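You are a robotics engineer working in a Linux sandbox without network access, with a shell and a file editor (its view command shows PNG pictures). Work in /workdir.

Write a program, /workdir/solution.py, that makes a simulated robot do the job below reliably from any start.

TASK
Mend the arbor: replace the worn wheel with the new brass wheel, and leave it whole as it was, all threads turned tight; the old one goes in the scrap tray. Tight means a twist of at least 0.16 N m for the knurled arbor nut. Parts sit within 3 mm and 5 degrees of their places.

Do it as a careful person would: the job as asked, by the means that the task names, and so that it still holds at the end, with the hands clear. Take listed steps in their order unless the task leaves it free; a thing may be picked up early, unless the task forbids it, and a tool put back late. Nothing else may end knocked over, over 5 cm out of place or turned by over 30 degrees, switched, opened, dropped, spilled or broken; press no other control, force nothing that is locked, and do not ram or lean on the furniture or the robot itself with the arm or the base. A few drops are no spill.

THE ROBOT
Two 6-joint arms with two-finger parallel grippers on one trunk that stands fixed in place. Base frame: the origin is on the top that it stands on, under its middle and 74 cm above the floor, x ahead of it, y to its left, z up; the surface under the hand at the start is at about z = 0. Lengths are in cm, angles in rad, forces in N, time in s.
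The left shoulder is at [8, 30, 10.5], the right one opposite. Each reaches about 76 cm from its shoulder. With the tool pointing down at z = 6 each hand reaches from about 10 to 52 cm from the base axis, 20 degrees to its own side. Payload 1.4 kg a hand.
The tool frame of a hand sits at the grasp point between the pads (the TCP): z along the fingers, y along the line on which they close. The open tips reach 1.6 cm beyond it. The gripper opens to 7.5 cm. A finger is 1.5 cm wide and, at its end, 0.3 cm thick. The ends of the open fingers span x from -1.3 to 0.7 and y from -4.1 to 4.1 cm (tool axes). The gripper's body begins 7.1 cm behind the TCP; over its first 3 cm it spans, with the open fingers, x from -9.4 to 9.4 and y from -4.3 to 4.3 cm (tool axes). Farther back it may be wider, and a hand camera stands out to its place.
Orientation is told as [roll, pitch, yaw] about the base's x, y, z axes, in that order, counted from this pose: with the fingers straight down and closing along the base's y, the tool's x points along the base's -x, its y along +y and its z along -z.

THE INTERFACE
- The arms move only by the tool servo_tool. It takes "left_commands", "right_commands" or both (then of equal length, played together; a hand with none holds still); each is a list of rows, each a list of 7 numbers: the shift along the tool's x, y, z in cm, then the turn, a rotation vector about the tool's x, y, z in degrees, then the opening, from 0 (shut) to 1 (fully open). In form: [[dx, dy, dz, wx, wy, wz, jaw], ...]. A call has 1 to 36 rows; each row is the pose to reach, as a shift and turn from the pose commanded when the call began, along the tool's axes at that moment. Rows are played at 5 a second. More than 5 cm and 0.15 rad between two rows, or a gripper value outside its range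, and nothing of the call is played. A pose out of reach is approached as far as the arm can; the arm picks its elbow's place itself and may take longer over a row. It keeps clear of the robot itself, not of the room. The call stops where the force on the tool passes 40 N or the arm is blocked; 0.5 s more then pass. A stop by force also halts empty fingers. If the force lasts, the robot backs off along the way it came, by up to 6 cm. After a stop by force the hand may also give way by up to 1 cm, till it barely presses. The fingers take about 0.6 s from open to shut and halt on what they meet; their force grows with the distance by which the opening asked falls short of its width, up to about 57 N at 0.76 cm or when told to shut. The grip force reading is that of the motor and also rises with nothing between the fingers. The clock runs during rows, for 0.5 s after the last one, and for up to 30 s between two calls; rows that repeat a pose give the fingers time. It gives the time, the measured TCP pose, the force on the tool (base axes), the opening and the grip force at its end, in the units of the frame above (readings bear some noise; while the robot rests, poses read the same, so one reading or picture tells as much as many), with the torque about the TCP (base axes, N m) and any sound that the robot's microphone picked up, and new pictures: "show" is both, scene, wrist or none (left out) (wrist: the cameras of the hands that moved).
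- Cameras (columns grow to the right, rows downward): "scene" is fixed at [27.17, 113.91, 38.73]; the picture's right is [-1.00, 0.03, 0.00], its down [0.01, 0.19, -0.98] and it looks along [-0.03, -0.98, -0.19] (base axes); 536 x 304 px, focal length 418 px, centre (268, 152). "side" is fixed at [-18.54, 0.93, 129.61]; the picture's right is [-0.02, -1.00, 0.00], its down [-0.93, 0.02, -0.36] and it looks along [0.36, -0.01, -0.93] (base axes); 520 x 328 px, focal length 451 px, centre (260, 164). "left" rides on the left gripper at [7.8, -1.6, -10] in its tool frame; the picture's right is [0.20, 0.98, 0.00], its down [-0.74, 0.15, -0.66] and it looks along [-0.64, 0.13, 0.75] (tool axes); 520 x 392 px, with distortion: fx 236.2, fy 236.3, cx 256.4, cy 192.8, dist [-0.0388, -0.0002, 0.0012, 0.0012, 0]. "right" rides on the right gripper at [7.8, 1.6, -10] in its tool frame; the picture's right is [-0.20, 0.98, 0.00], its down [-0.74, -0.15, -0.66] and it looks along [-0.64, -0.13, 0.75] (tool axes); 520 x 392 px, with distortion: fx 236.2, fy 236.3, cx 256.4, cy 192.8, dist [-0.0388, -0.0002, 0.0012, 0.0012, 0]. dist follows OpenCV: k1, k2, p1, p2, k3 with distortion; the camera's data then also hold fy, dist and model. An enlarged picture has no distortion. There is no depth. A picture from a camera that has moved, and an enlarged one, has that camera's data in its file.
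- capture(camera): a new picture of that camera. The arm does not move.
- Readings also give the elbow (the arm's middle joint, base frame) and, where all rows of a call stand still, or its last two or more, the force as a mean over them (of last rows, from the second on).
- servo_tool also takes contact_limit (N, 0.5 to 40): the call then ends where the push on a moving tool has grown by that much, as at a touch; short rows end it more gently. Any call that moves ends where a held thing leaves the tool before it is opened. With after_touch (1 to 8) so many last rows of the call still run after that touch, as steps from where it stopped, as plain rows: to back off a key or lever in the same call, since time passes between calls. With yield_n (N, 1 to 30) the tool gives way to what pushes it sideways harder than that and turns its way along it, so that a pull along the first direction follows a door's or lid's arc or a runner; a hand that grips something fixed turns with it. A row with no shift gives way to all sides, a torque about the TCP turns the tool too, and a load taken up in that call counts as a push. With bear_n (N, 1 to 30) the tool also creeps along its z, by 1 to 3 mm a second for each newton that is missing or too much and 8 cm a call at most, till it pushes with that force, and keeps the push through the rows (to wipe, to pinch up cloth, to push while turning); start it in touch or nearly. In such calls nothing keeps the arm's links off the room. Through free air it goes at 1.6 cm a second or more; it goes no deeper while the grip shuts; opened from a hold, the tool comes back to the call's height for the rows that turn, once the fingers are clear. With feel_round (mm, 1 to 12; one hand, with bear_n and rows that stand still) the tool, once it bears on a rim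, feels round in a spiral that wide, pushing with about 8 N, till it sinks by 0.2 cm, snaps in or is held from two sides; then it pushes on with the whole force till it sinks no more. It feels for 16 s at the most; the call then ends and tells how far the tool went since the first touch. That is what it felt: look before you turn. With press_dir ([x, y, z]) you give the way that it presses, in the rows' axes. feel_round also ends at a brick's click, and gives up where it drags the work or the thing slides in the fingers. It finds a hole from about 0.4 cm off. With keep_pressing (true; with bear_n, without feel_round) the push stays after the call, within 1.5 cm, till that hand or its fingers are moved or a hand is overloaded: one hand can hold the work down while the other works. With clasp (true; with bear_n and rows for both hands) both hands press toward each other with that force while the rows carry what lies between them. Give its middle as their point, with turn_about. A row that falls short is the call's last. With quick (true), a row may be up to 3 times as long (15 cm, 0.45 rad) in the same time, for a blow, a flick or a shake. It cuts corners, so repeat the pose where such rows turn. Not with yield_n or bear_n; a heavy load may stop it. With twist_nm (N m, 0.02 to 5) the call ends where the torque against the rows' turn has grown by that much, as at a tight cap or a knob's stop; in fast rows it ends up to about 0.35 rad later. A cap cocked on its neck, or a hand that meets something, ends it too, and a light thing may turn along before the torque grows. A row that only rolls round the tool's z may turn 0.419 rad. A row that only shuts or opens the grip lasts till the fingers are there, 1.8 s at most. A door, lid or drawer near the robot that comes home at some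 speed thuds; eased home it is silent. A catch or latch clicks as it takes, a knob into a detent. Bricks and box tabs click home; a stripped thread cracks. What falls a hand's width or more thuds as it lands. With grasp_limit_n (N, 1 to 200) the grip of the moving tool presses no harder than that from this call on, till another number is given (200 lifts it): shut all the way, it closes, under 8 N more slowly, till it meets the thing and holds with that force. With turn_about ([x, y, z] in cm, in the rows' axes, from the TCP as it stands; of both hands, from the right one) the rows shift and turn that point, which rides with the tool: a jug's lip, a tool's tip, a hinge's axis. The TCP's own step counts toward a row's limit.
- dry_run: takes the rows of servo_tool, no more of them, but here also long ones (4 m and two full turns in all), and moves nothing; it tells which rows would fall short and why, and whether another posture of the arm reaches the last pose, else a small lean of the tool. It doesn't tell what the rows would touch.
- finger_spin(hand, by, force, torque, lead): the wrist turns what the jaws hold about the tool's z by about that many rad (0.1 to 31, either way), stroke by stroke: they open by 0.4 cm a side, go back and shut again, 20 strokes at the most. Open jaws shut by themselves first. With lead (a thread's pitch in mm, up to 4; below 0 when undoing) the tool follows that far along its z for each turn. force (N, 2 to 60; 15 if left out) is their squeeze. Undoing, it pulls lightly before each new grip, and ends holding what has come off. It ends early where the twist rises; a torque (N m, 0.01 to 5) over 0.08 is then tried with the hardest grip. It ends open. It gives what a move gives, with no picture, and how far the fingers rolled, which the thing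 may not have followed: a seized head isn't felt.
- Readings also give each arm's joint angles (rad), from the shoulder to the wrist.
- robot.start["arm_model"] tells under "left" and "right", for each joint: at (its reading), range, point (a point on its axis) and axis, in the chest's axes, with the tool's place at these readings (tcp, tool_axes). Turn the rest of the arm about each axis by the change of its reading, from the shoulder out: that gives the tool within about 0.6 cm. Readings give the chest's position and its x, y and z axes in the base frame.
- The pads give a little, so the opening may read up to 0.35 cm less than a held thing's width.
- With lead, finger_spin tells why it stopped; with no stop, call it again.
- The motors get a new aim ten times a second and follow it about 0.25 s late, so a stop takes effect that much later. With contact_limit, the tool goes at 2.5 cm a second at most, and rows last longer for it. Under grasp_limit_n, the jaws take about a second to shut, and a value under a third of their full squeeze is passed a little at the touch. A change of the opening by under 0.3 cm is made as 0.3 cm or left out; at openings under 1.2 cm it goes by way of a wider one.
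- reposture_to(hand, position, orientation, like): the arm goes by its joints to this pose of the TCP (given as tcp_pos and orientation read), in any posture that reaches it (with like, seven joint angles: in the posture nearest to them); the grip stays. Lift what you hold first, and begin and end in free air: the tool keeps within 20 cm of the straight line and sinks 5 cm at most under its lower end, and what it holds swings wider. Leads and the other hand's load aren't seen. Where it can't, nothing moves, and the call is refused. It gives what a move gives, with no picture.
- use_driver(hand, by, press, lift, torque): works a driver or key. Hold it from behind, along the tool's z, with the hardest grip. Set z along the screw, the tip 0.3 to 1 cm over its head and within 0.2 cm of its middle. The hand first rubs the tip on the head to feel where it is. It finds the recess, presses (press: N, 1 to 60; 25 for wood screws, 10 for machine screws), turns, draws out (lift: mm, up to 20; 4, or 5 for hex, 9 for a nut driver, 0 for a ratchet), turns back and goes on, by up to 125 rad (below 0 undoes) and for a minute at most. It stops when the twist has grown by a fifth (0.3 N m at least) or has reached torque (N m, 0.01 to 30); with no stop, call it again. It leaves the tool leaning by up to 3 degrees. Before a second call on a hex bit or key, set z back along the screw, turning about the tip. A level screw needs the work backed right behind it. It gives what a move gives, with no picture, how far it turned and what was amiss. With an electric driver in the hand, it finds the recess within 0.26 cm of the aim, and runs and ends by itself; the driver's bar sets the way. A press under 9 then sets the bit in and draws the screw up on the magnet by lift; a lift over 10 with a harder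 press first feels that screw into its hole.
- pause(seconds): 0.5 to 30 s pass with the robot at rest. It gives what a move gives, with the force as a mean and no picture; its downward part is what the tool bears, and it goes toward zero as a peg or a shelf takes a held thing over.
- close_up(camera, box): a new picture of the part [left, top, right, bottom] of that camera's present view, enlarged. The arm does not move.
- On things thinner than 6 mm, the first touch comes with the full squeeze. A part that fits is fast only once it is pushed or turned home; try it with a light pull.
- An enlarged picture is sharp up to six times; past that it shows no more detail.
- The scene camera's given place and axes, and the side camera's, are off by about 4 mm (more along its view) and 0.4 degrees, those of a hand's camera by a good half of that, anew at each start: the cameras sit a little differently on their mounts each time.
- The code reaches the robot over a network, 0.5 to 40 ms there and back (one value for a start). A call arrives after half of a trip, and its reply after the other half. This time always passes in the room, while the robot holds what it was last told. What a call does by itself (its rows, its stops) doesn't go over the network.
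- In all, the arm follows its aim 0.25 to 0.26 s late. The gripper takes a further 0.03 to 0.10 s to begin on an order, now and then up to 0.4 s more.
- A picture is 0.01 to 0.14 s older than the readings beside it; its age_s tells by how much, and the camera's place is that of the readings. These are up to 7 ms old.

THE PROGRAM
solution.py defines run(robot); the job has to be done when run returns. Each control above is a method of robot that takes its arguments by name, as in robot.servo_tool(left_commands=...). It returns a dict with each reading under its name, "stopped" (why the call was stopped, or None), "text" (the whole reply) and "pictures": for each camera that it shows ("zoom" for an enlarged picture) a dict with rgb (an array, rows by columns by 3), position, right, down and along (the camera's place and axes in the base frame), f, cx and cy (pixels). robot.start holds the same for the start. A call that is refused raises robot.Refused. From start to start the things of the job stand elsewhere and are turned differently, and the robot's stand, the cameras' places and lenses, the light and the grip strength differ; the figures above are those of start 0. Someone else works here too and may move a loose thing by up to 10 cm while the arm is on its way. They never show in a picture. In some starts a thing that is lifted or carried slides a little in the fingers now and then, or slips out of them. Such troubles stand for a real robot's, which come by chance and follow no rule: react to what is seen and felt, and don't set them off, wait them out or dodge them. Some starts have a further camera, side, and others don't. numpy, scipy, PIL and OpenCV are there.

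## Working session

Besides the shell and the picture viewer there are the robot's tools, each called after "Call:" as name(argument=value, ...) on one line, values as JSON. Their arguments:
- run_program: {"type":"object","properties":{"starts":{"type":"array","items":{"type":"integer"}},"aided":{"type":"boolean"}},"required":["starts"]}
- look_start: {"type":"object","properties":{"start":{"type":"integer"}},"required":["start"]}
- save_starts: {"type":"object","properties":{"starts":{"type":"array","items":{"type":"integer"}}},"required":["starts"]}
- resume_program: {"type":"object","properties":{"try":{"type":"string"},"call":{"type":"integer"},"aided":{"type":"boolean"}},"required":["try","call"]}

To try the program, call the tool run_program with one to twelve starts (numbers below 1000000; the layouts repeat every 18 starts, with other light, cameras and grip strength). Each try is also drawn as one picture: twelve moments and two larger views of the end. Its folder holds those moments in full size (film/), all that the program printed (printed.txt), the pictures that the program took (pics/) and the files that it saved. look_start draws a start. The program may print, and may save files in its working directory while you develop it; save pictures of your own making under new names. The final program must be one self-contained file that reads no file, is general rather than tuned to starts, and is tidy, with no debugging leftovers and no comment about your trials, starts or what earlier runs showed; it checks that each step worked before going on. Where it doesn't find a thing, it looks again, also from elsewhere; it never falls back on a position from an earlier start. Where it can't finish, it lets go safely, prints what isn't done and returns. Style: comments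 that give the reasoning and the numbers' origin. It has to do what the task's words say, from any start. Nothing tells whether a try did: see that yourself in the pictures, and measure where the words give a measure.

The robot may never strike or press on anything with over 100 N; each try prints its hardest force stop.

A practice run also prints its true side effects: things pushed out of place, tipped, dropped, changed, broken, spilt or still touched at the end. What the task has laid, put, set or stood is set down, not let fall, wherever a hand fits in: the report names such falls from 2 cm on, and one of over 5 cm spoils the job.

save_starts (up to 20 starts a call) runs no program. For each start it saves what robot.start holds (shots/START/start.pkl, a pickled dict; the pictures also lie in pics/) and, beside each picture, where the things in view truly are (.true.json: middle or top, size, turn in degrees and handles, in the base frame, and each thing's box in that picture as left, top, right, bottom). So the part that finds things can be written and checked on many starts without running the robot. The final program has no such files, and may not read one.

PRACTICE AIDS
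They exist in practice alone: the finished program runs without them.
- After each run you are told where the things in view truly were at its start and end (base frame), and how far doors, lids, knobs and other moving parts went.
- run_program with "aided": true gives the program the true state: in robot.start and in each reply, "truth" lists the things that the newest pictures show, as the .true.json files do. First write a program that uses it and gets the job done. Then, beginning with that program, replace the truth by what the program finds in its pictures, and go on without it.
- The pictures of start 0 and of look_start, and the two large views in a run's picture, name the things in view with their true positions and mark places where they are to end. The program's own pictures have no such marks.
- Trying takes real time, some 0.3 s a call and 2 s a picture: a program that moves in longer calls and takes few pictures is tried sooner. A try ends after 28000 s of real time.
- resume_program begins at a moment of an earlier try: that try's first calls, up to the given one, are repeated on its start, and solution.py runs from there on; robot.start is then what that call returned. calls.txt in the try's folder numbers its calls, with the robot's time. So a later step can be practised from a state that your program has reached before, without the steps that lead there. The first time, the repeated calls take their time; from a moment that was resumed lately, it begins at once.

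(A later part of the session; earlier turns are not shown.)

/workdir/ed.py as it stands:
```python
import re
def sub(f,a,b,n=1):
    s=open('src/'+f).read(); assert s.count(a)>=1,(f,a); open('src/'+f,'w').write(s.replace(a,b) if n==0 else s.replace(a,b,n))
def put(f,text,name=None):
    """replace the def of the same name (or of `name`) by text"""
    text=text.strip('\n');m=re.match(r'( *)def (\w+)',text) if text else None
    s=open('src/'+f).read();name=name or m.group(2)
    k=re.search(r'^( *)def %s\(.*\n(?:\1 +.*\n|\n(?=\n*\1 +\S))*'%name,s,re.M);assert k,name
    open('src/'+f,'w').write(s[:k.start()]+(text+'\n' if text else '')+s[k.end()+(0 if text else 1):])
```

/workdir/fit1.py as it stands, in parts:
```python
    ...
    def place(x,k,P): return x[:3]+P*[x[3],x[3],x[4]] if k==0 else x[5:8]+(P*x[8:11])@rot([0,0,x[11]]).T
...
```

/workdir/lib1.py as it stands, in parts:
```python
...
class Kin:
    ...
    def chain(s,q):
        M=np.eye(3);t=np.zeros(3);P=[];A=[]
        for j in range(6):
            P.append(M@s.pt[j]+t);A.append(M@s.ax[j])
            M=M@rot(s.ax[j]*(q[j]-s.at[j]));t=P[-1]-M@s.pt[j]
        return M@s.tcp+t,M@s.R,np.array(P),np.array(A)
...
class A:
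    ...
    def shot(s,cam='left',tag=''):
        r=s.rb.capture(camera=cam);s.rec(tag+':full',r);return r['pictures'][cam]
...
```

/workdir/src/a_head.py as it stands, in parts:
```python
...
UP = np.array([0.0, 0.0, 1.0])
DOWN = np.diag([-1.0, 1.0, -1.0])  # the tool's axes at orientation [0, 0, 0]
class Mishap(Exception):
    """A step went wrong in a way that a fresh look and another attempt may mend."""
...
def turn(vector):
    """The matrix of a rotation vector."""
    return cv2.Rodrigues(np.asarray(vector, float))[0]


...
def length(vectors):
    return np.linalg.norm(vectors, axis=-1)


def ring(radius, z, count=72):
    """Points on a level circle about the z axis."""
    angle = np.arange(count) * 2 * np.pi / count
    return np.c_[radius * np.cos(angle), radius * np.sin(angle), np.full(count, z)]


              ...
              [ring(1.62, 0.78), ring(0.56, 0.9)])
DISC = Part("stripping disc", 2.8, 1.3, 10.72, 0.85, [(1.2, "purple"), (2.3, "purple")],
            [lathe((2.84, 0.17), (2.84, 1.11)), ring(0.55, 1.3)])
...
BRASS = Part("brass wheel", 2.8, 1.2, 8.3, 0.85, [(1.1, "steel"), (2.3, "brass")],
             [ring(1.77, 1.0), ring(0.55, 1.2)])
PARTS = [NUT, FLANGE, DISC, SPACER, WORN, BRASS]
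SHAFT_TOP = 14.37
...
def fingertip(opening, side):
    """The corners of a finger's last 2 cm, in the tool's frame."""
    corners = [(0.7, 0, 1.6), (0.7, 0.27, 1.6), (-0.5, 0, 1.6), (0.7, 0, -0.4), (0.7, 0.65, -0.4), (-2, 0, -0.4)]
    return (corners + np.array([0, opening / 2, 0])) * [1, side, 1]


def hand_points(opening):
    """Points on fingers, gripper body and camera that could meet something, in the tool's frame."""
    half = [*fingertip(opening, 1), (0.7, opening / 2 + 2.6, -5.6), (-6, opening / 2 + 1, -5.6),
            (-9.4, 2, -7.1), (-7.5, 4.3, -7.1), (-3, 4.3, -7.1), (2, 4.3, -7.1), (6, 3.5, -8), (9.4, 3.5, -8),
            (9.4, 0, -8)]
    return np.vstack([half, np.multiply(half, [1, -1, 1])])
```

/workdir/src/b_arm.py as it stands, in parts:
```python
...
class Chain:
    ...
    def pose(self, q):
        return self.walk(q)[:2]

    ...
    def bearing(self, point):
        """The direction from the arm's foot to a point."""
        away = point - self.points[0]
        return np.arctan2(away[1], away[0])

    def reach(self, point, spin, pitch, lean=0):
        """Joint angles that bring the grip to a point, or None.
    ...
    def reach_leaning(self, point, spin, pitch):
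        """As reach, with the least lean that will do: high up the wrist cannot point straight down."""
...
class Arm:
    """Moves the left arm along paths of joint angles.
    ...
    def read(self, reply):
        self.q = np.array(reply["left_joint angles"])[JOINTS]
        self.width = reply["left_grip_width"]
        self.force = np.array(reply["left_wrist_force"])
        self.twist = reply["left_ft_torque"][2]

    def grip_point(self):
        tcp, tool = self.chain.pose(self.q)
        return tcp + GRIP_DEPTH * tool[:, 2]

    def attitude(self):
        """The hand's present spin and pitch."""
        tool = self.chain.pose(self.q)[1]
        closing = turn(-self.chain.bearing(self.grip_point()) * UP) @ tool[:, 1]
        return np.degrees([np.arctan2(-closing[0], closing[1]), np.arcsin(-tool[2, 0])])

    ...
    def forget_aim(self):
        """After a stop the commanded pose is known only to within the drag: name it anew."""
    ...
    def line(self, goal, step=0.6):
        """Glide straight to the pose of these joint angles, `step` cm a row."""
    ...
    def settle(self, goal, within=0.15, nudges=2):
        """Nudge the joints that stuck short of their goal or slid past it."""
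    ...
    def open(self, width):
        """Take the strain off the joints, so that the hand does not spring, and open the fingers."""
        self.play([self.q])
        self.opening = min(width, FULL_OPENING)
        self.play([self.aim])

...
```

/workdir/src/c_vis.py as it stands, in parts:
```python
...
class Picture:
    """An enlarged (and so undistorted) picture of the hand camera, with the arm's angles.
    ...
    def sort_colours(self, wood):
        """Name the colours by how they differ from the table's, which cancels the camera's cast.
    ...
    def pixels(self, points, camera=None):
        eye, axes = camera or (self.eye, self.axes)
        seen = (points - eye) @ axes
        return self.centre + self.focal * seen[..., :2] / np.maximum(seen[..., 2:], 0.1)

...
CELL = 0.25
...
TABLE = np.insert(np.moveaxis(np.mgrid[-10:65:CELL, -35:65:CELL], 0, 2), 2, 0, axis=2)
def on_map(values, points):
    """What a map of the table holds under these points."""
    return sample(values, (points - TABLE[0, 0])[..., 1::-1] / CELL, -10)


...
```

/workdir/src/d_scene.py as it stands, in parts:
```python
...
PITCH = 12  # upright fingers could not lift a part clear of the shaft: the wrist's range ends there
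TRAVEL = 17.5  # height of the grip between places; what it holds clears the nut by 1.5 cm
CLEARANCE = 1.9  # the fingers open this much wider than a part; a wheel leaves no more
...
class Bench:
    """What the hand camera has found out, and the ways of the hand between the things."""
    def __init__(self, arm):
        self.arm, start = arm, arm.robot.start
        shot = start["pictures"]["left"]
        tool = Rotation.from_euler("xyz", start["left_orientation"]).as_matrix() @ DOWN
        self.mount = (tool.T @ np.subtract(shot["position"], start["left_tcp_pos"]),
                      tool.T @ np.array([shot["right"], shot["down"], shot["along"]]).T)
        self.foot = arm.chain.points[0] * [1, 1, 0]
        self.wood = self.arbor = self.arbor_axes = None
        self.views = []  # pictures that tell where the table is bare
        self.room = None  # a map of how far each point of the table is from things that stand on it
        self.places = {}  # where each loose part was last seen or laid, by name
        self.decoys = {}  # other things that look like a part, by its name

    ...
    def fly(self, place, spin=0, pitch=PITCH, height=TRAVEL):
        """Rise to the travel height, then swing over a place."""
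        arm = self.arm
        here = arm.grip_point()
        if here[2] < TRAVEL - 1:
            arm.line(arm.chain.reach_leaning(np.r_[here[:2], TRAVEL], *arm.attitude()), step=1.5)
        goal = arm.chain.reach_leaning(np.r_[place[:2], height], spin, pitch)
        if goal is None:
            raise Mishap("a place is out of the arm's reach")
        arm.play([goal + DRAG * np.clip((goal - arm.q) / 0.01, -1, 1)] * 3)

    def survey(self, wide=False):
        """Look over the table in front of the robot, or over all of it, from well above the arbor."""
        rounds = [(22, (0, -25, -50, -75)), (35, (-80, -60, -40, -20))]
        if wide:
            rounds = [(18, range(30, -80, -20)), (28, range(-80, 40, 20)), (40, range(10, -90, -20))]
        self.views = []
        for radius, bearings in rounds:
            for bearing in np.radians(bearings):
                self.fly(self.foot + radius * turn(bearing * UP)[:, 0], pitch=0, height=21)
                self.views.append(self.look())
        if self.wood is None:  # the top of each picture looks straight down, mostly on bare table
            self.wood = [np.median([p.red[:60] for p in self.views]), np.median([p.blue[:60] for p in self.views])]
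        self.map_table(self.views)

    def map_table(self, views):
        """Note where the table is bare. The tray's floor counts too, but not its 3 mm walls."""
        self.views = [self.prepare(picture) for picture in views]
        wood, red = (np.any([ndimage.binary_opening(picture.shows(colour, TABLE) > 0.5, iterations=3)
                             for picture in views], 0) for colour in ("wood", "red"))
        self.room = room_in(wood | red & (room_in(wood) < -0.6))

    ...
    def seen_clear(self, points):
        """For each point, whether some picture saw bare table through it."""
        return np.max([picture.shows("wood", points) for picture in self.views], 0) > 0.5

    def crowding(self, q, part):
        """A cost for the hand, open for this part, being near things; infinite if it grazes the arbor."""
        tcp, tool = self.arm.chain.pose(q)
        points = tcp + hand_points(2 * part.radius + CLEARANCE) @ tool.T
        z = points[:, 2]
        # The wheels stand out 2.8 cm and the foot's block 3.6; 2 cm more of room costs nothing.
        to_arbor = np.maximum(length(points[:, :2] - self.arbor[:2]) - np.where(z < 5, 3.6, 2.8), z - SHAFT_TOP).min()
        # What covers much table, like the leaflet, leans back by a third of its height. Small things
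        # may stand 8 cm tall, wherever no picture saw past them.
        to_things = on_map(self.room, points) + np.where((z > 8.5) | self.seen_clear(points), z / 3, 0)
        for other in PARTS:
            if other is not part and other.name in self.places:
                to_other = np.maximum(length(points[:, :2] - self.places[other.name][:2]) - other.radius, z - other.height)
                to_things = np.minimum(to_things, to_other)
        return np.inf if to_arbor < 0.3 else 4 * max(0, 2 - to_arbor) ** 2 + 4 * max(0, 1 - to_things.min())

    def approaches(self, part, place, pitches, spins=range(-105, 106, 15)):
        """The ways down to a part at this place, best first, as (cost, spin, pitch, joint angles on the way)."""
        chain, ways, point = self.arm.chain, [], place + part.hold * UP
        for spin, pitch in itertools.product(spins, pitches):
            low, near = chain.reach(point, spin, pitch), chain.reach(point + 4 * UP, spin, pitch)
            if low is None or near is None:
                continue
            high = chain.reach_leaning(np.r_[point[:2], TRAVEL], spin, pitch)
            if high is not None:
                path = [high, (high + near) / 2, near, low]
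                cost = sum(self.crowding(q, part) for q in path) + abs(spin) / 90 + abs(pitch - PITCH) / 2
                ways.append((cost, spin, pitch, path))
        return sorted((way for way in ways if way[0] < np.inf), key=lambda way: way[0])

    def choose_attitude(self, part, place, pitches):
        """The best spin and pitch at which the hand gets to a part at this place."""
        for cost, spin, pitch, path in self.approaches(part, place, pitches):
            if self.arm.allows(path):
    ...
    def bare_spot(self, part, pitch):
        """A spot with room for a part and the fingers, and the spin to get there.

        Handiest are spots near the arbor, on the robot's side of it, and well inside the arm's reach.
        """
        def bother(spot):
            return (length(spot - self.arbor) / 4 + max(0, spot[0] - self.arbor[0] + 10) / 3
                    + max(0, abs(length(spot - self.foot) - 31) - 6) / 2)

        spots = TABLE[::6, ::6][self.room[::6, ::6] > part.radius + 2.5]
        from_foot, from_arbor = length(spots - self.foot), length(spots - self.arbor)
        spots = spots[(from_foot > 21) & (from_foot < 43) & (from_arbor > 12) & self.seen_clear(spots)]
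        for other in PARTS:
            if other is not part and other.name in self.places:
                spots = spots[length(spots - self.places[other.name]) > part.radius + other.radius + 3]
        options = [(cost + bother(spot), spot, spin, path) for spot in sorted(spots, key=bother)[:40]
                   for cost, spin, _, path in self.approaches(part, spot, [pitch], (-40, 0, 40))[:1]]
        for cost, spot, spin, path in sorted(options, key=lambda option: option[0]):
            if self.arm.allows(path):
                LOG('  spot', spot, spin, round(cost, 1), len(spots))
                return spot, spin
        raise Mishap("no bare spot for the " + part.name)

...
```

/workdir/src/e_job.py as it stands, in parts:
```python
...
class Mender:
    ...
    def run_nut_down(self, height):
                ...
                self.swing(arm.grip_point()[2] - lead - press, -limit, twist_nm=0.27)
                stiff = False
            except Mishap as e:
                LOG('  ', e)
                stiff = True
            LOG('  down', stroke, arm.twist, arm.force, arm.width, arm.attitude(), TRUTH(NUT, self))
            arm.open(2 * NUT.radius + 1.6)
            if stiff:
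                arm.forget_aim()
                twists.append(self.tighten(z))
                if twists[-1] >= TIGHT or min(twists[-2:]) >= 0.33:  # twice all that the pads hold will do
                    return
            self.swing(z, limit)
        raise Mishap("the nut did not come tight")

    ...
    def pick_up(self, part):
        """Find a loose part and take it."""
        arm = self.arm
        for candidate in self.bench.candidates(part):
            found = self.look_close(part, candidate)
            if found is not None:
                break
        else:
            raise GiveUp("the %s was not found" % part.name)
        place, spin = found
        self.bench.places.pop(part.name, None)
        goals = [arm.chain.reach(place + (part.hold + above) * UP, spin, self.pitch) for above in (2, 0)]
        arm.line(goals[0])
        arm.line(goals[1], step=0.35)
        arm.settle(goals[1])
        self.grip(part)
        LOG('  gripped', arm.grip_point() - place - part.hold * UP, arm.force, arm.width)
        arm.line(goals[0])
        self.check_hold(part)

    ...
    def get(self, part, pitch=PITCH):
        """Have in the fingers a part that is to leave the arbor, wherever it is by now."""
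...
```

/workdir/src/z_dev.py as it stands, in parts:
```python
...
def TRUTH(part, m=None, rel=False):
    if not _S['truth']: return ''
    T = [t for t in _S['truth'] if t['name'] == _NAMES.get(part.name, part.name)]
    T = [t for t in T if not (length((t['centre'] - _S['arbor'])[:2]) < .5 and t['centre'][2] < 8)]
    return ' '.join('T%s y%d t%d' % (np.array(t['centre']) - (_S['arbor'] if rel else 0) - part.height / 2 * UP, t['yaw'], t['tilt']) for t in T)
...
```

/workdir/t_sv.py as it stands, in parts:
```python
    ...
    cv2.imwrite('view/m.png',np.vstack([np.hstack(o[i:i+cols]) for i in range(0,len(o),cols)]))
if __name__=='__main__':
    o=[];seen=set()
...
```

```bash
cd /workdir && cat > t_b.py <<'EOF'
import pickle,sys,time,glob,re
exec(''.join(open('src/'+f).read() for f in ('a_head.py','b_arm.py','c_vis.py','d_scene.py')))
np.set_printoptions(precision=2,suppress=True,linewidth=200,legacy='1.25')
def LOG(*a):pass
SAVE=TRUTH=LOG
class RB:
    def dry_run(s,**k):return {'text':'every row is in reach'}
def pic(shot,q):
    p=Picture(shot,q);p.rgb=shot['rgb'];return p
def load(run):
    d=pickle.load(open('runs/'+run+'/bench.pkl','rb'));rb=RB();rb.start=d['start'];arm=Arm(rb);b=Bench(arm)
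    arm.chain=copy.copy(arm.chain);arm.chain.__dict__.update(d['chain']);b.__dict__.update(d['bench']);b.things=list(d['things'].values())
    b.map_table([pic(*v) for v in d['views']]);return b
def saves(run):
    for s in pickle.load(open('runs/'+run+'/saves.pkl','rb')):
        p=pic(s['shot'],s['q']);p.eye,p.axes=s['eye'],s['axes'];p.sort_colours(s['wood']);s['p']=p;s['P']={P.name:P for P in PARTS}[s['part']];yield s
def bgr(p): return np.ascontiguousarray(p.rgb[...,::-1])
def dots(im,px,col=(0,255,0),r=1):
    for u in px: cv2.circle(im,tuple(np.rint(u).astype(int)),r,col,-1)
def sheet(o,cols=4):
    while len(o)%cols:o.append(o[0]*0)
    cv2.imwrite('view/m.png',np.vstack([np.hstack(o[i:i+cols]) for i in range(0,len(o),cols)]))
EOF
python3 - <<'EOF'
from t_b import *
b=load('021_start3');o=[]
for s in saves('021_start3'):
    if s['tag']=='table':
        p=s['p'];im=bgr(p);tcp,tool=b.arm.chain.pose(p.q)
        for sd in (1,-1):
            F=tcp+fingertip(7.5,sd)@tool.T;dots(im,p.pixels(F),r=2);G=F[:3].copy();G[:,2]=1.2;dots(im,p.pixels(G),(0,0,255),2)
        o.append(im)
sheet(o,3)
EOF
grep -h cal runs/021_*/log.txt | cut -c1-200; awk '$1>=316 && $1<=324' runs/021_start3/trace.txt | cut -c1-200
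```

```text
33/36s cal [-0.    0.39  1.08  2.43  2.74 -0.02 -0.34] [ 0.26  0.03 -0.14  0.05] [26.36  5.28  0.02] [0.73 0.64 0.85 0.58 0.58] 12 [0.81 0.79 0.66 0.55] [3.1 0.4 0.8 0.9 2.1 0.5]
33/37s cal [ 0.33  0.77 -0.54 -2.17  1.02  0.01 -0.65] [ 0.34  0.47 -0.14 -0.44] [26.25  4.43 -0.01] [0.73 0.62 0.86 0.65 0.61] 12 [0.77 0.81 0.67 0.39] [3.  0.7 0.9 0.9 2.4 0.4]
33/36s cal [ 0.37  1.24  1.91 -0.27  0.61  0.07 -0.78] [ 0.31  0.08 -0.    0.36] [25.31  4.8   0.01] [0.71 0.62 0.83 0.62 0.53] 13 [0.84 0.81 0.66 0.57 0.6 ] [3.2 0.6 1.  1.  1.9 0.4]
33/35s cal [ 0.29  1.51  0.92 -2.41 -0.22 -0.01 -0.48] [ 0.56  0.05 -0.08  0.25] [30.49  9.47 -0.  ] [0.72 0.63 0.78 0.66 0.59] 13 [0.59 0.77 0.78 0.7  0.58] [3.3 0.6 1.2 1.1 2.6 0.8]
33/35s cal [ 0.48  0.98  0.59 -0.56  1.94  0.05 -0.73] [ 0.41 -0.17 -0.01  0.22] [30.9   9.74  0.  ] [0.73 0.61 0.81 0.67 0.62] 14 [0.52 0.61 0.73 0.79 0.7  0.55] [2.9 0.5 1.3 1.1 2.6 0.6]
33/36s cal [ 0.96  0.09 -3.66 -1.85  3.57  0.13 -1.25] [ 0.23  0.18 -0.17 -0.15] [32.64  4.32 -0.01] [0.75 0.59 0.85 0.64 0.57] 11 [0.82 0.76 0.66] [3.2 0.5 1.2 1.1 2.6 0.8]
33/35s cal [ 0.76 -0.09 -0.39 -0.71 -2.29 -0.02 -0.8 ] [ 0.24  0.26 -0.05  0.  ] [31.71  9.87 -0.  ] [0.75 0.63 0.82 0.65 0.63] 13 [0.71 0.62 0.67 0.82 0.61] [2.8 0.4 1.2 1.2 2.3 0.8]
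33/35s cal [ 1.15  0.64 -0.6  -0.73  0.83 -0.   -1.3 ] [ 0.34  0.21 -0.13 -0.08] [26.32  4.71 -0.  ] [0.76 0.67 0.92 0.65 0.65] 12 [0.8  0.81 0.82 0.61] [3.1 0.5 0.9 1.  2.4 0.4]
316 535.7 glide<line<look_close g[10.73  2.76  9.74] cmd-g[ 0.04 -0.12 -0.78] lag[  2  18  13 -19   3  -5] F[ 0.  -0.8  1.6] T0.04 w7.50 [-60.  11.]
318 537.6 glide<line<look_close g[10.8   2.84  4.73] cmd-g[ 0.02  0.02 -0.76] lag[ -7  18  13 -21  -9  10] F[-0.4  0.   1.4] T-0.04 w7.50 [-60.  12.]
320 539.5 glide<line<pick_up g[10.76  2.78  2.7 ] cmd-g[-0.02  0.24 -0.71] lag[  3  12  18 -19   6   7] F[0.9 0.5 2. ] T0.00 w7.50 [-60.  12.]
321 541.7 glide<line<pick_up g[10.18  2.7   1.92] cmd-g[ 0.46  0.33 -1.91] lag[ 10  37  43 -65  44   3] F[ 4.1  2.9 14.2] T-0.20 w7.50 [-58.  14.]
322 542.8 settle<pick_up<mount g[10.14  2.63  1.84] cmd-g[ 0.55  0.73 -2.31] lag[ 20  52  44 -59  70  12] F[ 6.6  3.9 16.3] T-0.26 w7.50 [-59.  15.]
323 544.0 settle<pick_up<mount g[10.17  2.64  1.84] cmd-g[ 0.48  0.73 -2.31] lag[ 21  52  44 -59  68  15] F[ 6.2  4.4 16.2] T-0.25 w7.50 [-59.  15.]
324 546.5 close<grip<pick_up g[8.71 4.63 1.64] cmd-g[ 1.88 -1.17 -2.1 ] lag[   2   57   28 -127  103   36] F[-0.5  8.3 17.2] T-0.48 w0.03 [-58.  14.]
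```

View /workdir/view/m.png

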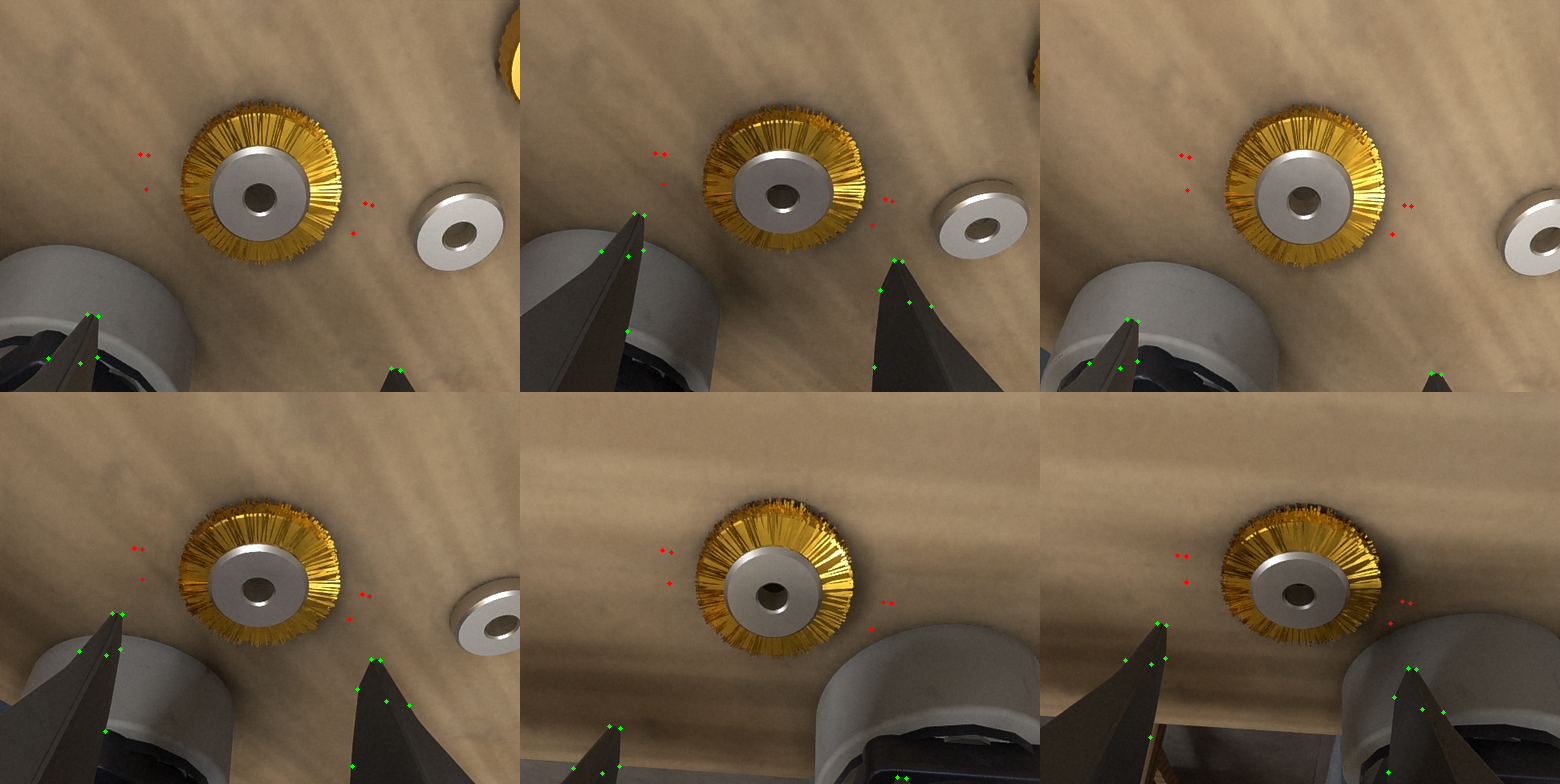

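```bash
cd /workdir && python3 - <<'EOF'
from t_b import *
b=load('021_start3');o=[]
T=np.array([31.5,5,0]);a=b.arm.chain.bearing(b.arbor)-b.arm.chain.bearing(T);O=b.arbor+turn(a*UP)@-T;print(O,np.degrees(a))
for s in saves('021_start3'):
    if s['tag']=='table' and s['n'] in(277,317,356):
        p=s['p'];im=bgr(p)
        for r,z,c in((5.3,0,(0,255,0)),(5.3,3,(0,0,255)),(5.3,5,(255,0,0))):dots(im,p.pixels(O+ring(r,z)),c)
        o.append(im)
for r in ('021_start3','021_start9','021_start12','021_start7','021_start14','021_start17'):
    d=pickle.load(open('runs/'+r+'/bench.pkl','rb'));s=d['start']['pictures']['scene'];p=pic(s,0);p.eye=np.array(s['position']);p.axes=np.array([s['right'],s['down'],s['along']]).T
    c=p.pixels(np.array([0,0,8.]));k=5;M=np.array([[k,0,260-k*c[0]],[0,k,196-k*c[1]]]);im=cv2.warpAffine(bgr(p),M,(520,392),flags=cv2.INTER_CUBIC);im=(255*(im/255)**.6).astype(np.uint8)
    for r,z,cc in((5.3,0,(0,255,0)),(5.3,5,(255,0,0)),(5.3,10,(0,255,255))):dots(im,p.pixels(ring(r,z))@M[:,:2].T+M[:,2],cc)
    o.append(im)
sheet(o,3)
EOF
```

```text
[ 1.18 -0.94  0.  ] 0.4757540545260239
```

View /workdir/view/m.png

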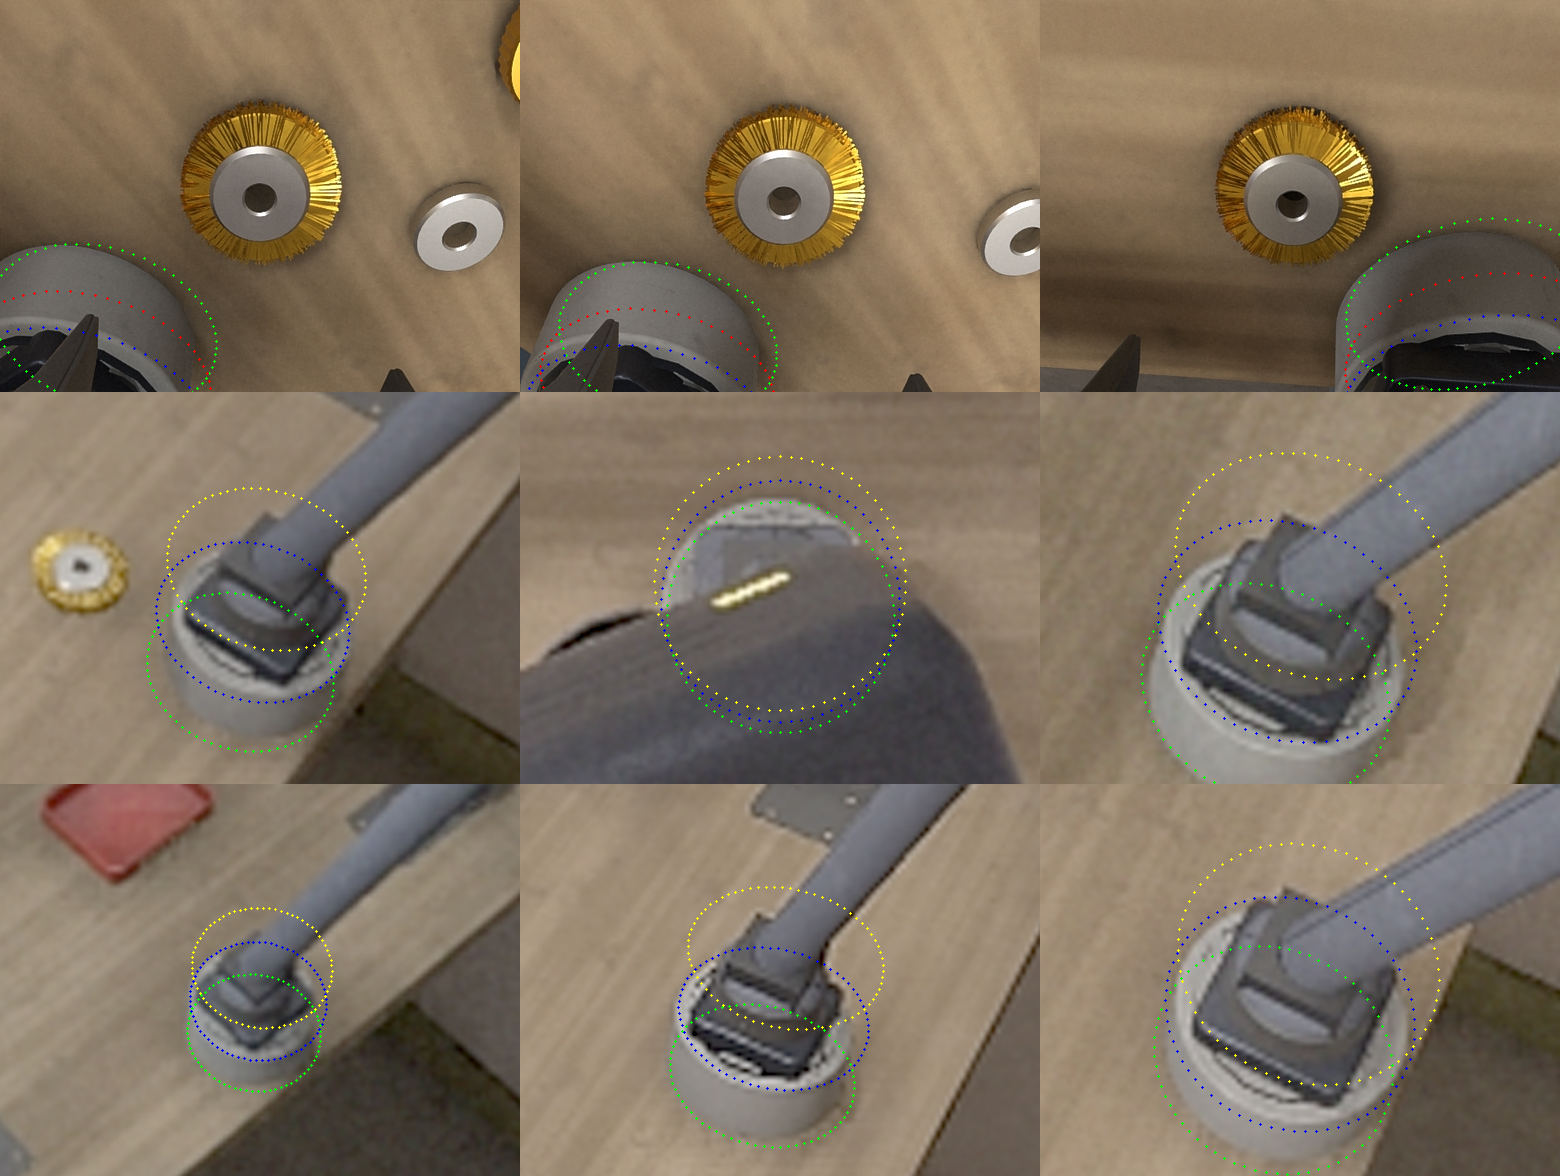

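```bash
cd /workdir && python3 - <<'EOF'
from t_b import *
o=[]
for r in (0,1,3,4,5,6,7,8,10,12,14,17):
    st=pickle.load(open('shots/%d/start.pkl'%r,'rb'));s=st['pictures']['scene'];p=pic(s,0);p.eye=np.array(s['position']);p.axes=np.array([s['right'],s['down'],s['along']]).T
    h='left' if p.eye[1]>0 else 'right'
    tcp=np.array(st[h+'_tcp_pos']);tool=Rotation.from_euler('xyz',st[h+'_orientation']).as_matrix()@DOWN
    c=p.pixels(tcp+7*UP);k=10*length(tcp-p.eye)/p.focal;M=np.array([[k,0,150-k*c[0]],[0,k,150-k*c[1]]]);im=cv2.warpAffine(bgr(p),M,(300,300),flags=cv2.INTER_CUBIC);im=(255*(im/255)**.6).astype(np.uint8)
    dots(im,p.pixels(tcp+hand_points(7.5)@tool.T)@M[:,:2].T+M[:,2],r=2);o.append(im)
sheet(o,6)
EOF
```

```text
(no output)
```

View /workdir/view/m.png

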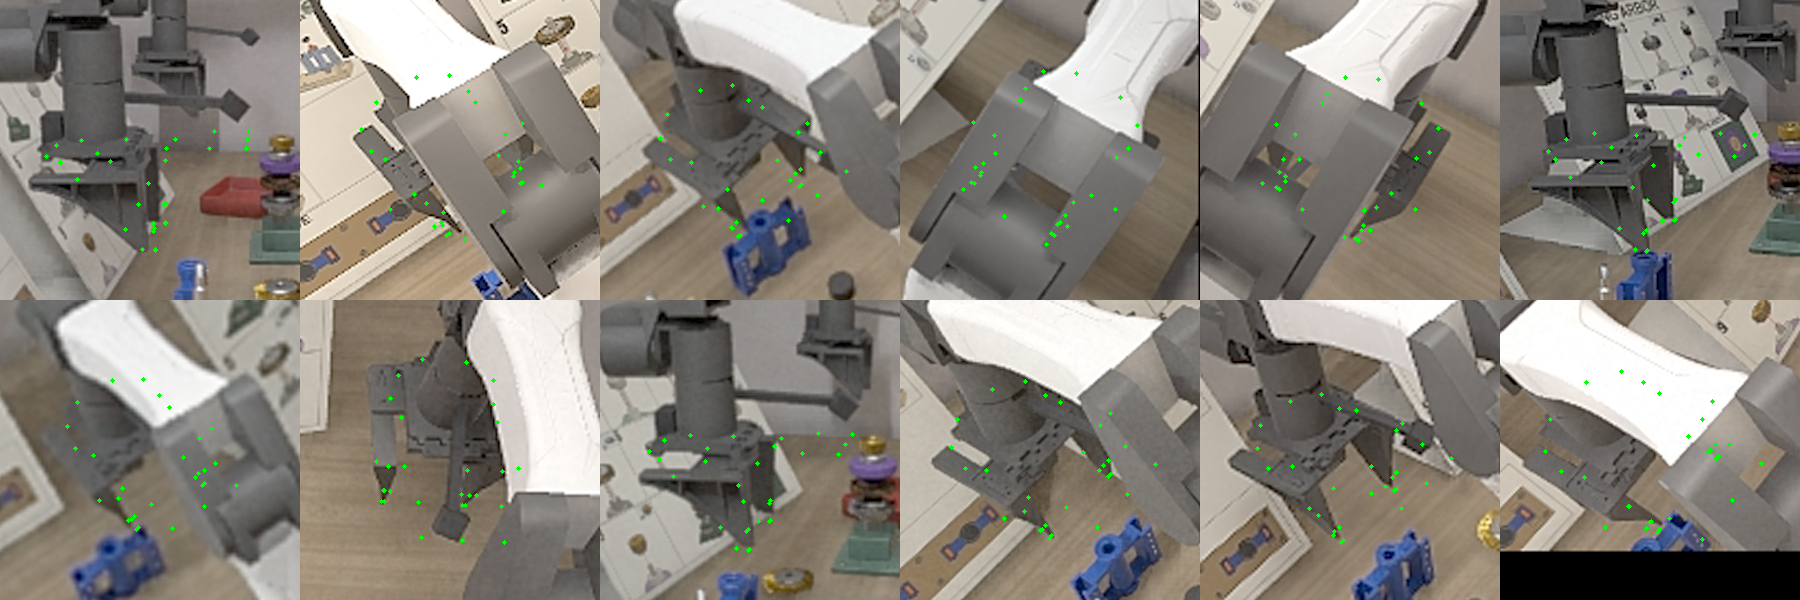

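```bash
cd /workdir && python3 - <<'EOF'
from ed import *
put('a_head.py','''
def hand_points(opening):
    """Points on fingers, their carriages, the body and the camera that could meet something, in the tool's frame."""
    finger = [(0.7, 1.6, -2.8), (-3.4, 0.5, -2.4), (-5, 0.5, -4.4), (0.7, 2.6, -4.8), (-4.5, 2.6, -4.8),
              (-9.4, 2.6, -4.8), (-9.4, 0, -4.8)] + np.array([0, opening / 2, 0])
    half = np.vstack([fingertip(opening, 1), finger, (-9.4, 1.5, -7), (-9.4, 4.3, -7), (-4.5, 2, -7), (1, 2, -7)])
    camera = [(x, y, -9) for x in (6.4, 9.4) for y in (-3, 0)] + [(3.5, -1, -11)]
    return np.vstack([half, half * [1, -1, 1], camera])
''')
from t_b import *
o=[]
for r in (0,6,10,8,12,14):
    st=pickle.load(open('shots/%d/start.pkl'%r,'rb'));s=st['pictures']['scene'];p=pic(s,0);p.eye=np.array(s['position']);p.axes=np.array([s['right'],s['down'],s['along']]).T
    h='left' if p.eye[1]>0 else 'right'
    tcp=np.array(st[h+'_tcp_pos']);tool=Rotation.from_euler('xyz',st[h+'_orientation']).as_matrix()@DOWN
    c=p.pixels(tcp+6*UP);k=20*length(tcp-p.eye)/p.focal;M=np.array([[k,0,250-k*c[0]],[0,k,200-k*c[1]]]);im=cv2.warpAffine(bgr(p),M,(500,400),flags=cv2.INTER_CUBIC);im=(255*(im/255)**.6).astype(np.uint8)
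    dots(im,p.pixels(tcp+hand_points(7.5)@tool.T)@M[:,:2].T+M[:,2],r=2);o.append(im)
sheet(o,3)
EOF
```

```text
(no output)
```

View /workdir/view/m.png

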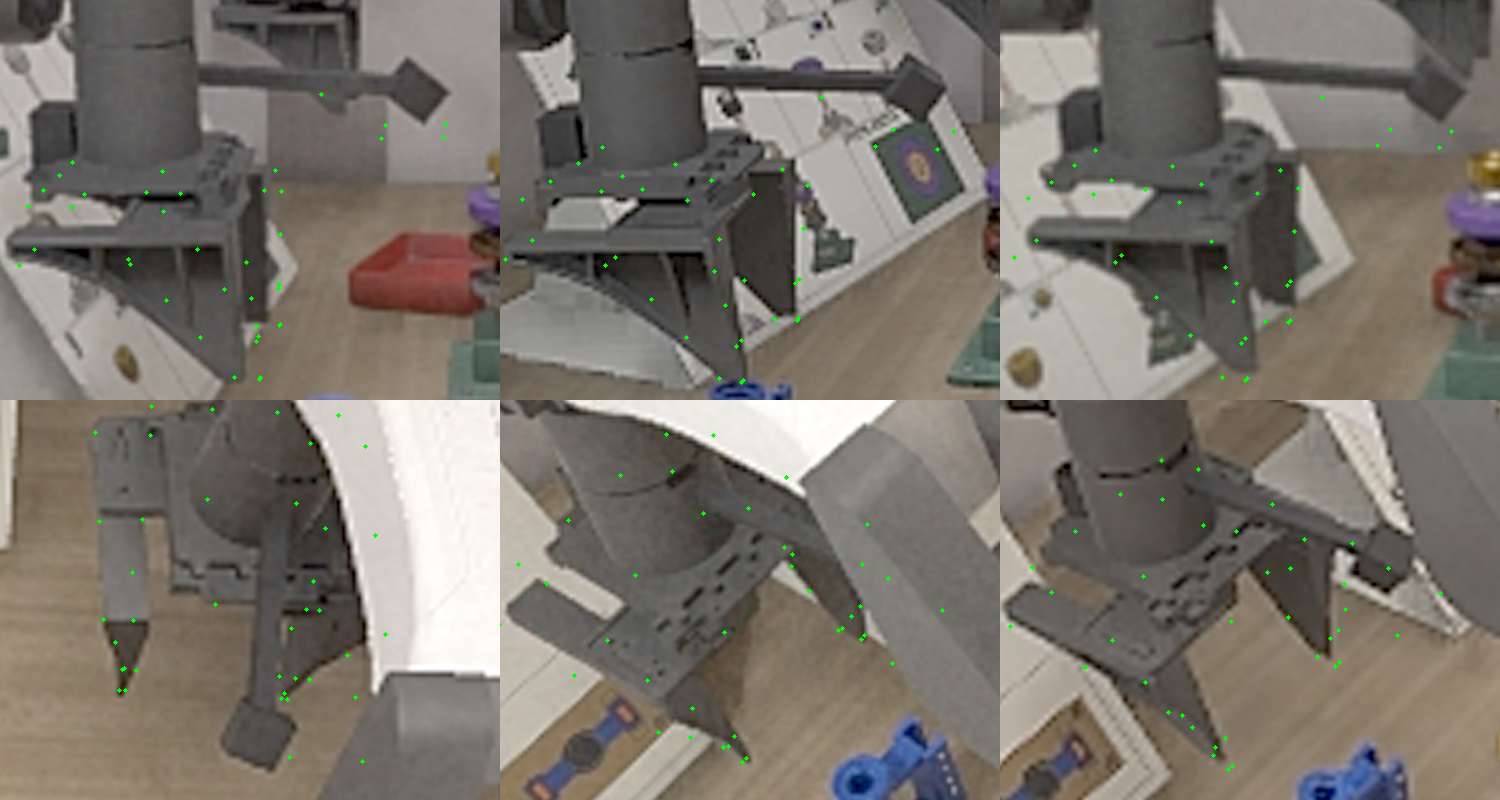

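```bash
cd /workdir && python3 - <<'EOF'
from ed import *
put('a_head.py','''
def hand_points(opening):
    """Points on fingers, their carriages, the body and the camera that could meet something, in the tool's frame."""
    finger = [(0.7, 1.6, -2.8), (-3.5, 0.9, -0.8), (-6.4, 1.7, -2.9), (-6.4, 0, -2.9), (0.7, 2.6, -5), (-4.5, 2.6, -5),
              (-9.4, 2.6, -5), (-9.4, 0, -5)] + np.array([0, opening / 2, 0])
    half = np.vstack([fingertip(opening, 1), finger, (-9.4, 1.3, -7), (-4.5, 1.5, -7), (1, 1.5, -7)])
    camera = [(x, y, -9.5) for x in (6.4, 9.4) for y in (-3, 0)] + [(3.5, -1, -11)]
    return np.vstack([half, half * [1, -1, 1], camera])
''')
put('d_scene.py','''
    def crowding(self, q, part):
        """A cost for the hand, open for this part, being near things; infinite if it grazes arbor or trunk."""
        tcp, tool = self.arm.chain.pose(q)
        points = tcp + hand_points(2 * part.radius + CLEARANCE) @ tool.T
        z = points[:, 2]

        def gap(place, radius, height):
            return np.maximum(length(points[:, :2] - place[:2]) - radius, z - height).min()

        # The arbor's foot block and wheels; the trunk's pedestal and mast, with 1 cm for the first joint's zero.
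        to_fixed = min(gap(self.arbor, 3.6, 5), gap(self.arbor, 2.8, SHAFT_TOP), gap([0, 0], 6, 9), gap([0, 0], 3.5, 60))
        # What covers much table, like the leaflet, leans back by a third of its height. Small things
        # may stand 8 cm tall, wherever no picture saw past them.
        to_loose = [np.min(on_map(self.room, points) + np.where((z > 8.5) | self.seen_clear(points), z / 3, 0))]
        to_loose += [gap(self.places[other.name], other.radius, other.height)
                     for other in PARTS if other is not part and other.name in self.places]
        return np.inf if to_fixed < 0.3 else 4 * max(0, 2 - to_fixed) ** 2 + 6 * max(0, 1 - min(to_loose))
''')
put('d_scene.py','''
    def approaches(self, part, place, pitches, spins=range(-105, 106, 15)):
        """The ways down to a part at this place, best first, as (cost, spin, pitch, joint angles on the way)."""
        chain, ways, point = self.arm.chain, [], place + part.hold * UP
        for spin, pitch in itertools.product(spins, pitches):
            # The command runs up to 1.2 cm below the hand, so the robot has to allow that, too.
            near, low, beyond = (chain.reach(point + above * UP, spin, pitch) for above in (4, 0, -1.2))
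            if near is None or low is None or beyond is None:
                continue
            high = chain.reach_leaning(np.r_[point[:2], TRAVEL], spin, pitch)
            if high is not None:
                path = [high, (high + near) / 2, near, low]
                cost = sum(self.crowding(q, part) for q in path) + abs(spin) / 90 + abs(pitch - PITCH) / 2
                cost += 10 * sum(np.abs(low - q).max() < 0.35 for q in self.troubles)
                ways.append((cost, spin, pitch, path + [beyond]))
        return sorted((way for way in ways if way[0] < np.inf), key=lambda way: way[0])
''')
sub('d_scene.py','''        self.decoys = {}''','''        self.troubles = []  # joint angles at which something went wrong
        self.decoys = {}''')
sub('d_scene.py','''        Handiest are spots near the arbor, on the robot's side of it, and well inside the arm's reach.
        """
        def bother(spot):
            return (length(spot - self.arbor) / 4 + max(0, spot[0] - self.arbor[0] + 10) / 3
                    + max(0, abs(length(spot - self.foot) - 31) - 6) / 2)
''','''        Handiest are spots near the arbor but not beyond it, away from the trunk, and well within reach.
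        """
        def bother(spot):
            return (length(spot - self.arbor) / 4 + max(0, spot[0] - self.arbor[0] + 5) / 4
                    + max(0, 20 - length(spot)) / 2 + max(0, abs(length(spot - self.foot) - 31) - 6) / 2)
''')
sub('d_scene.py','(from_arbor > 12) & self.seen_clear(spots)]','(from_arbor > 11) & (length(spots) > 13)]\n        spots = spots[self.seen_clear(spots)]')
sub('d_scene.py','''        rounds = [(22, (0, -25, -50, -75)), (35, (-80, -60, -40, -20))]
        if wide:
            rounds = [(18, range(30, -80, -20)), (28, range(-80, 40, 20)), (40, range(10, -90, -20))]
''','''        rounds = [(20, (0, -25, -50, -75)), (33, (-80, -60, -40, -20))]
        if wide:
            rounds = [(15, range(30, -100, -25)), (44, (-90, -75, -60)), (28, range(-80, 40, 20))]
''')
sub('d_scene.py','''            arm.line(arm.chain.reach_leaning(np.r_[here[:2], TRAVEL], *arm.attitude()), step=1.5)
''','''            ways_up = (arm.chain.reach_leaning(np.r_[here[:2], TRAVEL], *arm.attitude() * [share, 1])
                       for share in (1, 0.9, 0.7, 0))  # with less spin where the wrist's range ends
            arm.line(next((q for q in ways_up if q is not None), None), step=1.5)
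''')
sub('e_job.py','''        arm.forget_aim()

    def attempt''','''        self.bench.troubles.append(arm.q)
        arm.forget_aim()

    def attempt''')
sub('e_job.py','''        arm.settle(goals[1])
''','''        if arm.grip_point()[2] > place[2] + part.hold + 0.75:
            raise Mishap("the hand met something above the " + part.name)
        arm.settle(goals[1])
''')
EOF
cat > t_cr.py <<'EOF'
from t_b import *
def true_gap(b,q,op,skip=()):
    T=[t for t in b.things if t['name']=='stripping disc'][0]['centre'];T=np.r_[T[:2],0];ch=b.arm.chain
    a=ch.bearing(b.arbor)-ch.bearing(T);tcp,tool=ch.pose(q);P=T+(tcp+hand_points(op)@tool.T-b.arbor)@turn(a*UP);g={}
    for t in b.things:
        if 'centre' not in t or length(np.subtract(t['centre'],T)[:2])<1 or t['name'] in skip:continue
        L=(P-t['centre'])@turn(np.radians(t['yaw'])*UP);h=np.array(t['size'])/2;d=np.abs(L)-h
        if 'leaflet' in t['name']: d[:,1]=(np.abs(L[:,1])-h[1]*(1-P[:,2]/26.5))*.94
        g[t['name']]=min(g.get(t['name'],99),d.max(1).min())
    k=min(g,key=g.get);return g[k],k
if __name__=='__main__':
  o=[]
  for r in sys.argv[1:]:
    b=load(r);ch=b.arm.chain;im=cv2.applyColorMap(np.uint8((b.room*12+128).clip(0,255)),cv2.COLORMAP_BONE);im[np.abs(b.room)<.3]=(0,0,0);im=cv2.resize(im,None,fx=2,fy=2)
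    P=lambda p:tuple(int(v) for v in ((p-TABLE[0,0])[1::-1]/CELL*2))
    G=[(true_gap(b,p.q,7.5),i) for i,p in enumerate(b.views)];print(r,'views',min(G))
    W=[(true_gap(b,ch.reach_leaning(b.foot+rad*turn(np.radians(be)*UP)[:,0]+21*UP,0,0),7.5),rad,be) for rad,bs in [(15, range(30, -100, -25)), (44, (-90, -75, -60)), (28, range(-80, 40, 20)),(33,(-40,-20))] for be in bs];print('   wide',min(W))
    t=time.time()
    for part in PARTS[:4]:
        s,sp=b.bare_spot(part,12);b.places[part.name]=s;cv2.circle(im,P(s),int(part.radius*8),(255,0,0),2)
    print('   ',np.array(list(b.places.values()))[:,:2].ravel(),round(time.time()-t),[(round(w[0],1),w[1],w[2]) for w in b.approaches(BRASS,b.places[BRASS.name],(12,18,26))[:3]])
    pl=np.array(list(b.places.values()));b.places={};rs=np.random.RandomState(1);n=0
    while n<45:
        s=pl[rs.randint(5)]+rs.uniform(4,10)*turn(rs.uniform(0,7)*UP)[:,0]
        if on_map(b.room,s[None])[0]<3.3 or not b.seen_clear(s[None])[0]:continue
        n+=1;w=b.approaches(DISC,s,(12,18,26))
        if not w: cv2.circle(im,P(s),6,(255,0,255),-1);continue
        g=min(true_gap(b,q,7.5) for q in w[0][3][:4]);cv2.circle(im,P(s),6 if w[0][2]==12 else 4,(0,0,255) if g[0]<0 else (0,200,255) if g[0]<.6 else (0,200,0),-1)
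        if g[0]<0:print('     ',s[:2],w[0][:3],g)
    o.append(np.ascontiguousarray(im[::-1,::-1][60:580,130:730]))
  sheet(o,3)
EOF
time python3 t_cr.py 021_start3 021_start7 021_start12 021_start9 021_start17 021_start14
```

```text
021_start3 views ((8.820953536639884, 'arbor leaflet'), 7)
   wide ((10.940049504540598, 'arbor leaflet'), 33, -20)
    [11.75  1.   21.5   2.5  27.5  14.5  21.5  -5.   23.   10.  ] 10 [(10.0, -90, 26), (11.4, -75, 26), (12.2, -90, 18)]
      [19.03  0.2 ] (0.0, 0, 12) (-0.2041168524722492, 'brass wheel')
      [18.43  0.74] (0.16666666666666666, 15, 12) (-0.29123294470537076, 'brass wheel')
      [17.67  1.12] (0.3333333333333333, 30, 12) (-0.09416723023429219, 'brass wheel')
021_start7 views ((2.396923194479335, 'arbor leaflet'), 7)
   wide ((3.0968483456442577, 'arbor leaflet'), 33, -20)
    [23.  29.  20.   8.5 30.5 22.  32.  -2.  21.5 14.5] 10 [(2.2, 90, 12), (2.6, -60, 12), (2.6, -90, 12)]
      [34.88 23.67] (0.0, 0, 12) (-0.4315884146793003, 'arbor leaflet')
      [36.34 23.87] (0.0, 0, 12) (-0.48942525509978907, 'arbor leaflet')
      [34.49 22.91] (0.0, 0, 12) (-0.0817990621045037, 'arbor leaflet')
021_start12 views ((0.9635008393377934, 'arbor leaflet'), 7)
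   wide ((1.95953542760179, 'arbor leaflet'), 33, -20)
    [20.5  17.25 17.   -0.5  29.   16.   15.5   8.5  15.5  -6.5 ] 10 [(0.7, -30, 12), (2.1, -45, 12), (2.9, 105, 12)]
021_start9 views ((1.63002593727267, 'arbor leaflet'), 7)
   wide ((1.6357641531770355, 'arbor leaflet'), 33, -20)
    [16.  14.  26.  16.  14.   5.5 30.5 22.  26.  -6.5] 8 [(6.6, 45, 12), (15.6, 60, 12), (17.4, -30, 12)]
      [38.82 22.01] (10.833336973994026, -75, 26) (-2.870525568157099, 'arbor leaflet')
      [38.01 22.31] (13.319716970125834, -60, 18) (-2.2830072100186136, 'arbor leaflet')
      [27.96 15.52] (0.4589004374079584, 15, 12) (-0.27995237091248976, 'arbor leaflet')
      [31.  18.5] (1.5960367275961465, -15, 12) (-1.6138594311701873, 'arbor leaflet')
      [38.63 22.73] (7.666666666666667, -60, 26) (-0.6457815332167236, 'arbor leaflet')
      [31.39 19.18] (0.9587412277857462, -15, 12) (-0.8252275632374229, 'arbor leaflet')
      [33.09 20.09] (4.411340852578481, -30, 12) (-1.8914804135367618, 'arbor leaflet')
      [29.63 13.51] (24.15118729991738, 60, 18) (-0.5980398643970218, 'arbor leaflet')
021_start17 views ((7.543976210896252, 'arbor leaflet'), 7)
   wide ((8.782886699496842, 'arbor leaflet'), 33, -20)
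    [36.25  1.   21.5   4.   20.   11.5  29.   22.   29.   -2.  ] 10 [(0.2, 15, 12), (0.4, 30, 12), (3.2, 15, 18)]
021_start14 views ((6.307318827521705, 'arbor leaflet'), 7)
   wide ((6.307468102000687, 'arbor leaflet'), 33, -20)
    [ 30.5   17.25  17.    -3.5   14.     5.5   17.   -11.    23.    16.  ] 6 [(0.2, 15, 12), (0.2, 0, 12), (0.3, 30, 12)]
      [20.15 -8.71] (1.0, -90, 12) (-0.2646902527385171, 'scrap tray')
      [21.07 -8.97] (1.1666666666666667, -105, 12) (-0.43268832819543235, 'scrap tray')
      [20.92 -8.92] (1.1666666666666667, -105, 12) (-0.27944522209600287, 'scrap tray')
      [ 18.96 -14.83] (0.16666666666666666, 15, 12) (-0.37447355429419815, 'scrap tray')
      [ 18.84 -14.99] (0.16666666666666666, 15, 12) (-0.3235901949596265, 'scrap tray')
real	6m4.385s
user	6m3.262s
sys	0m0.920s
```

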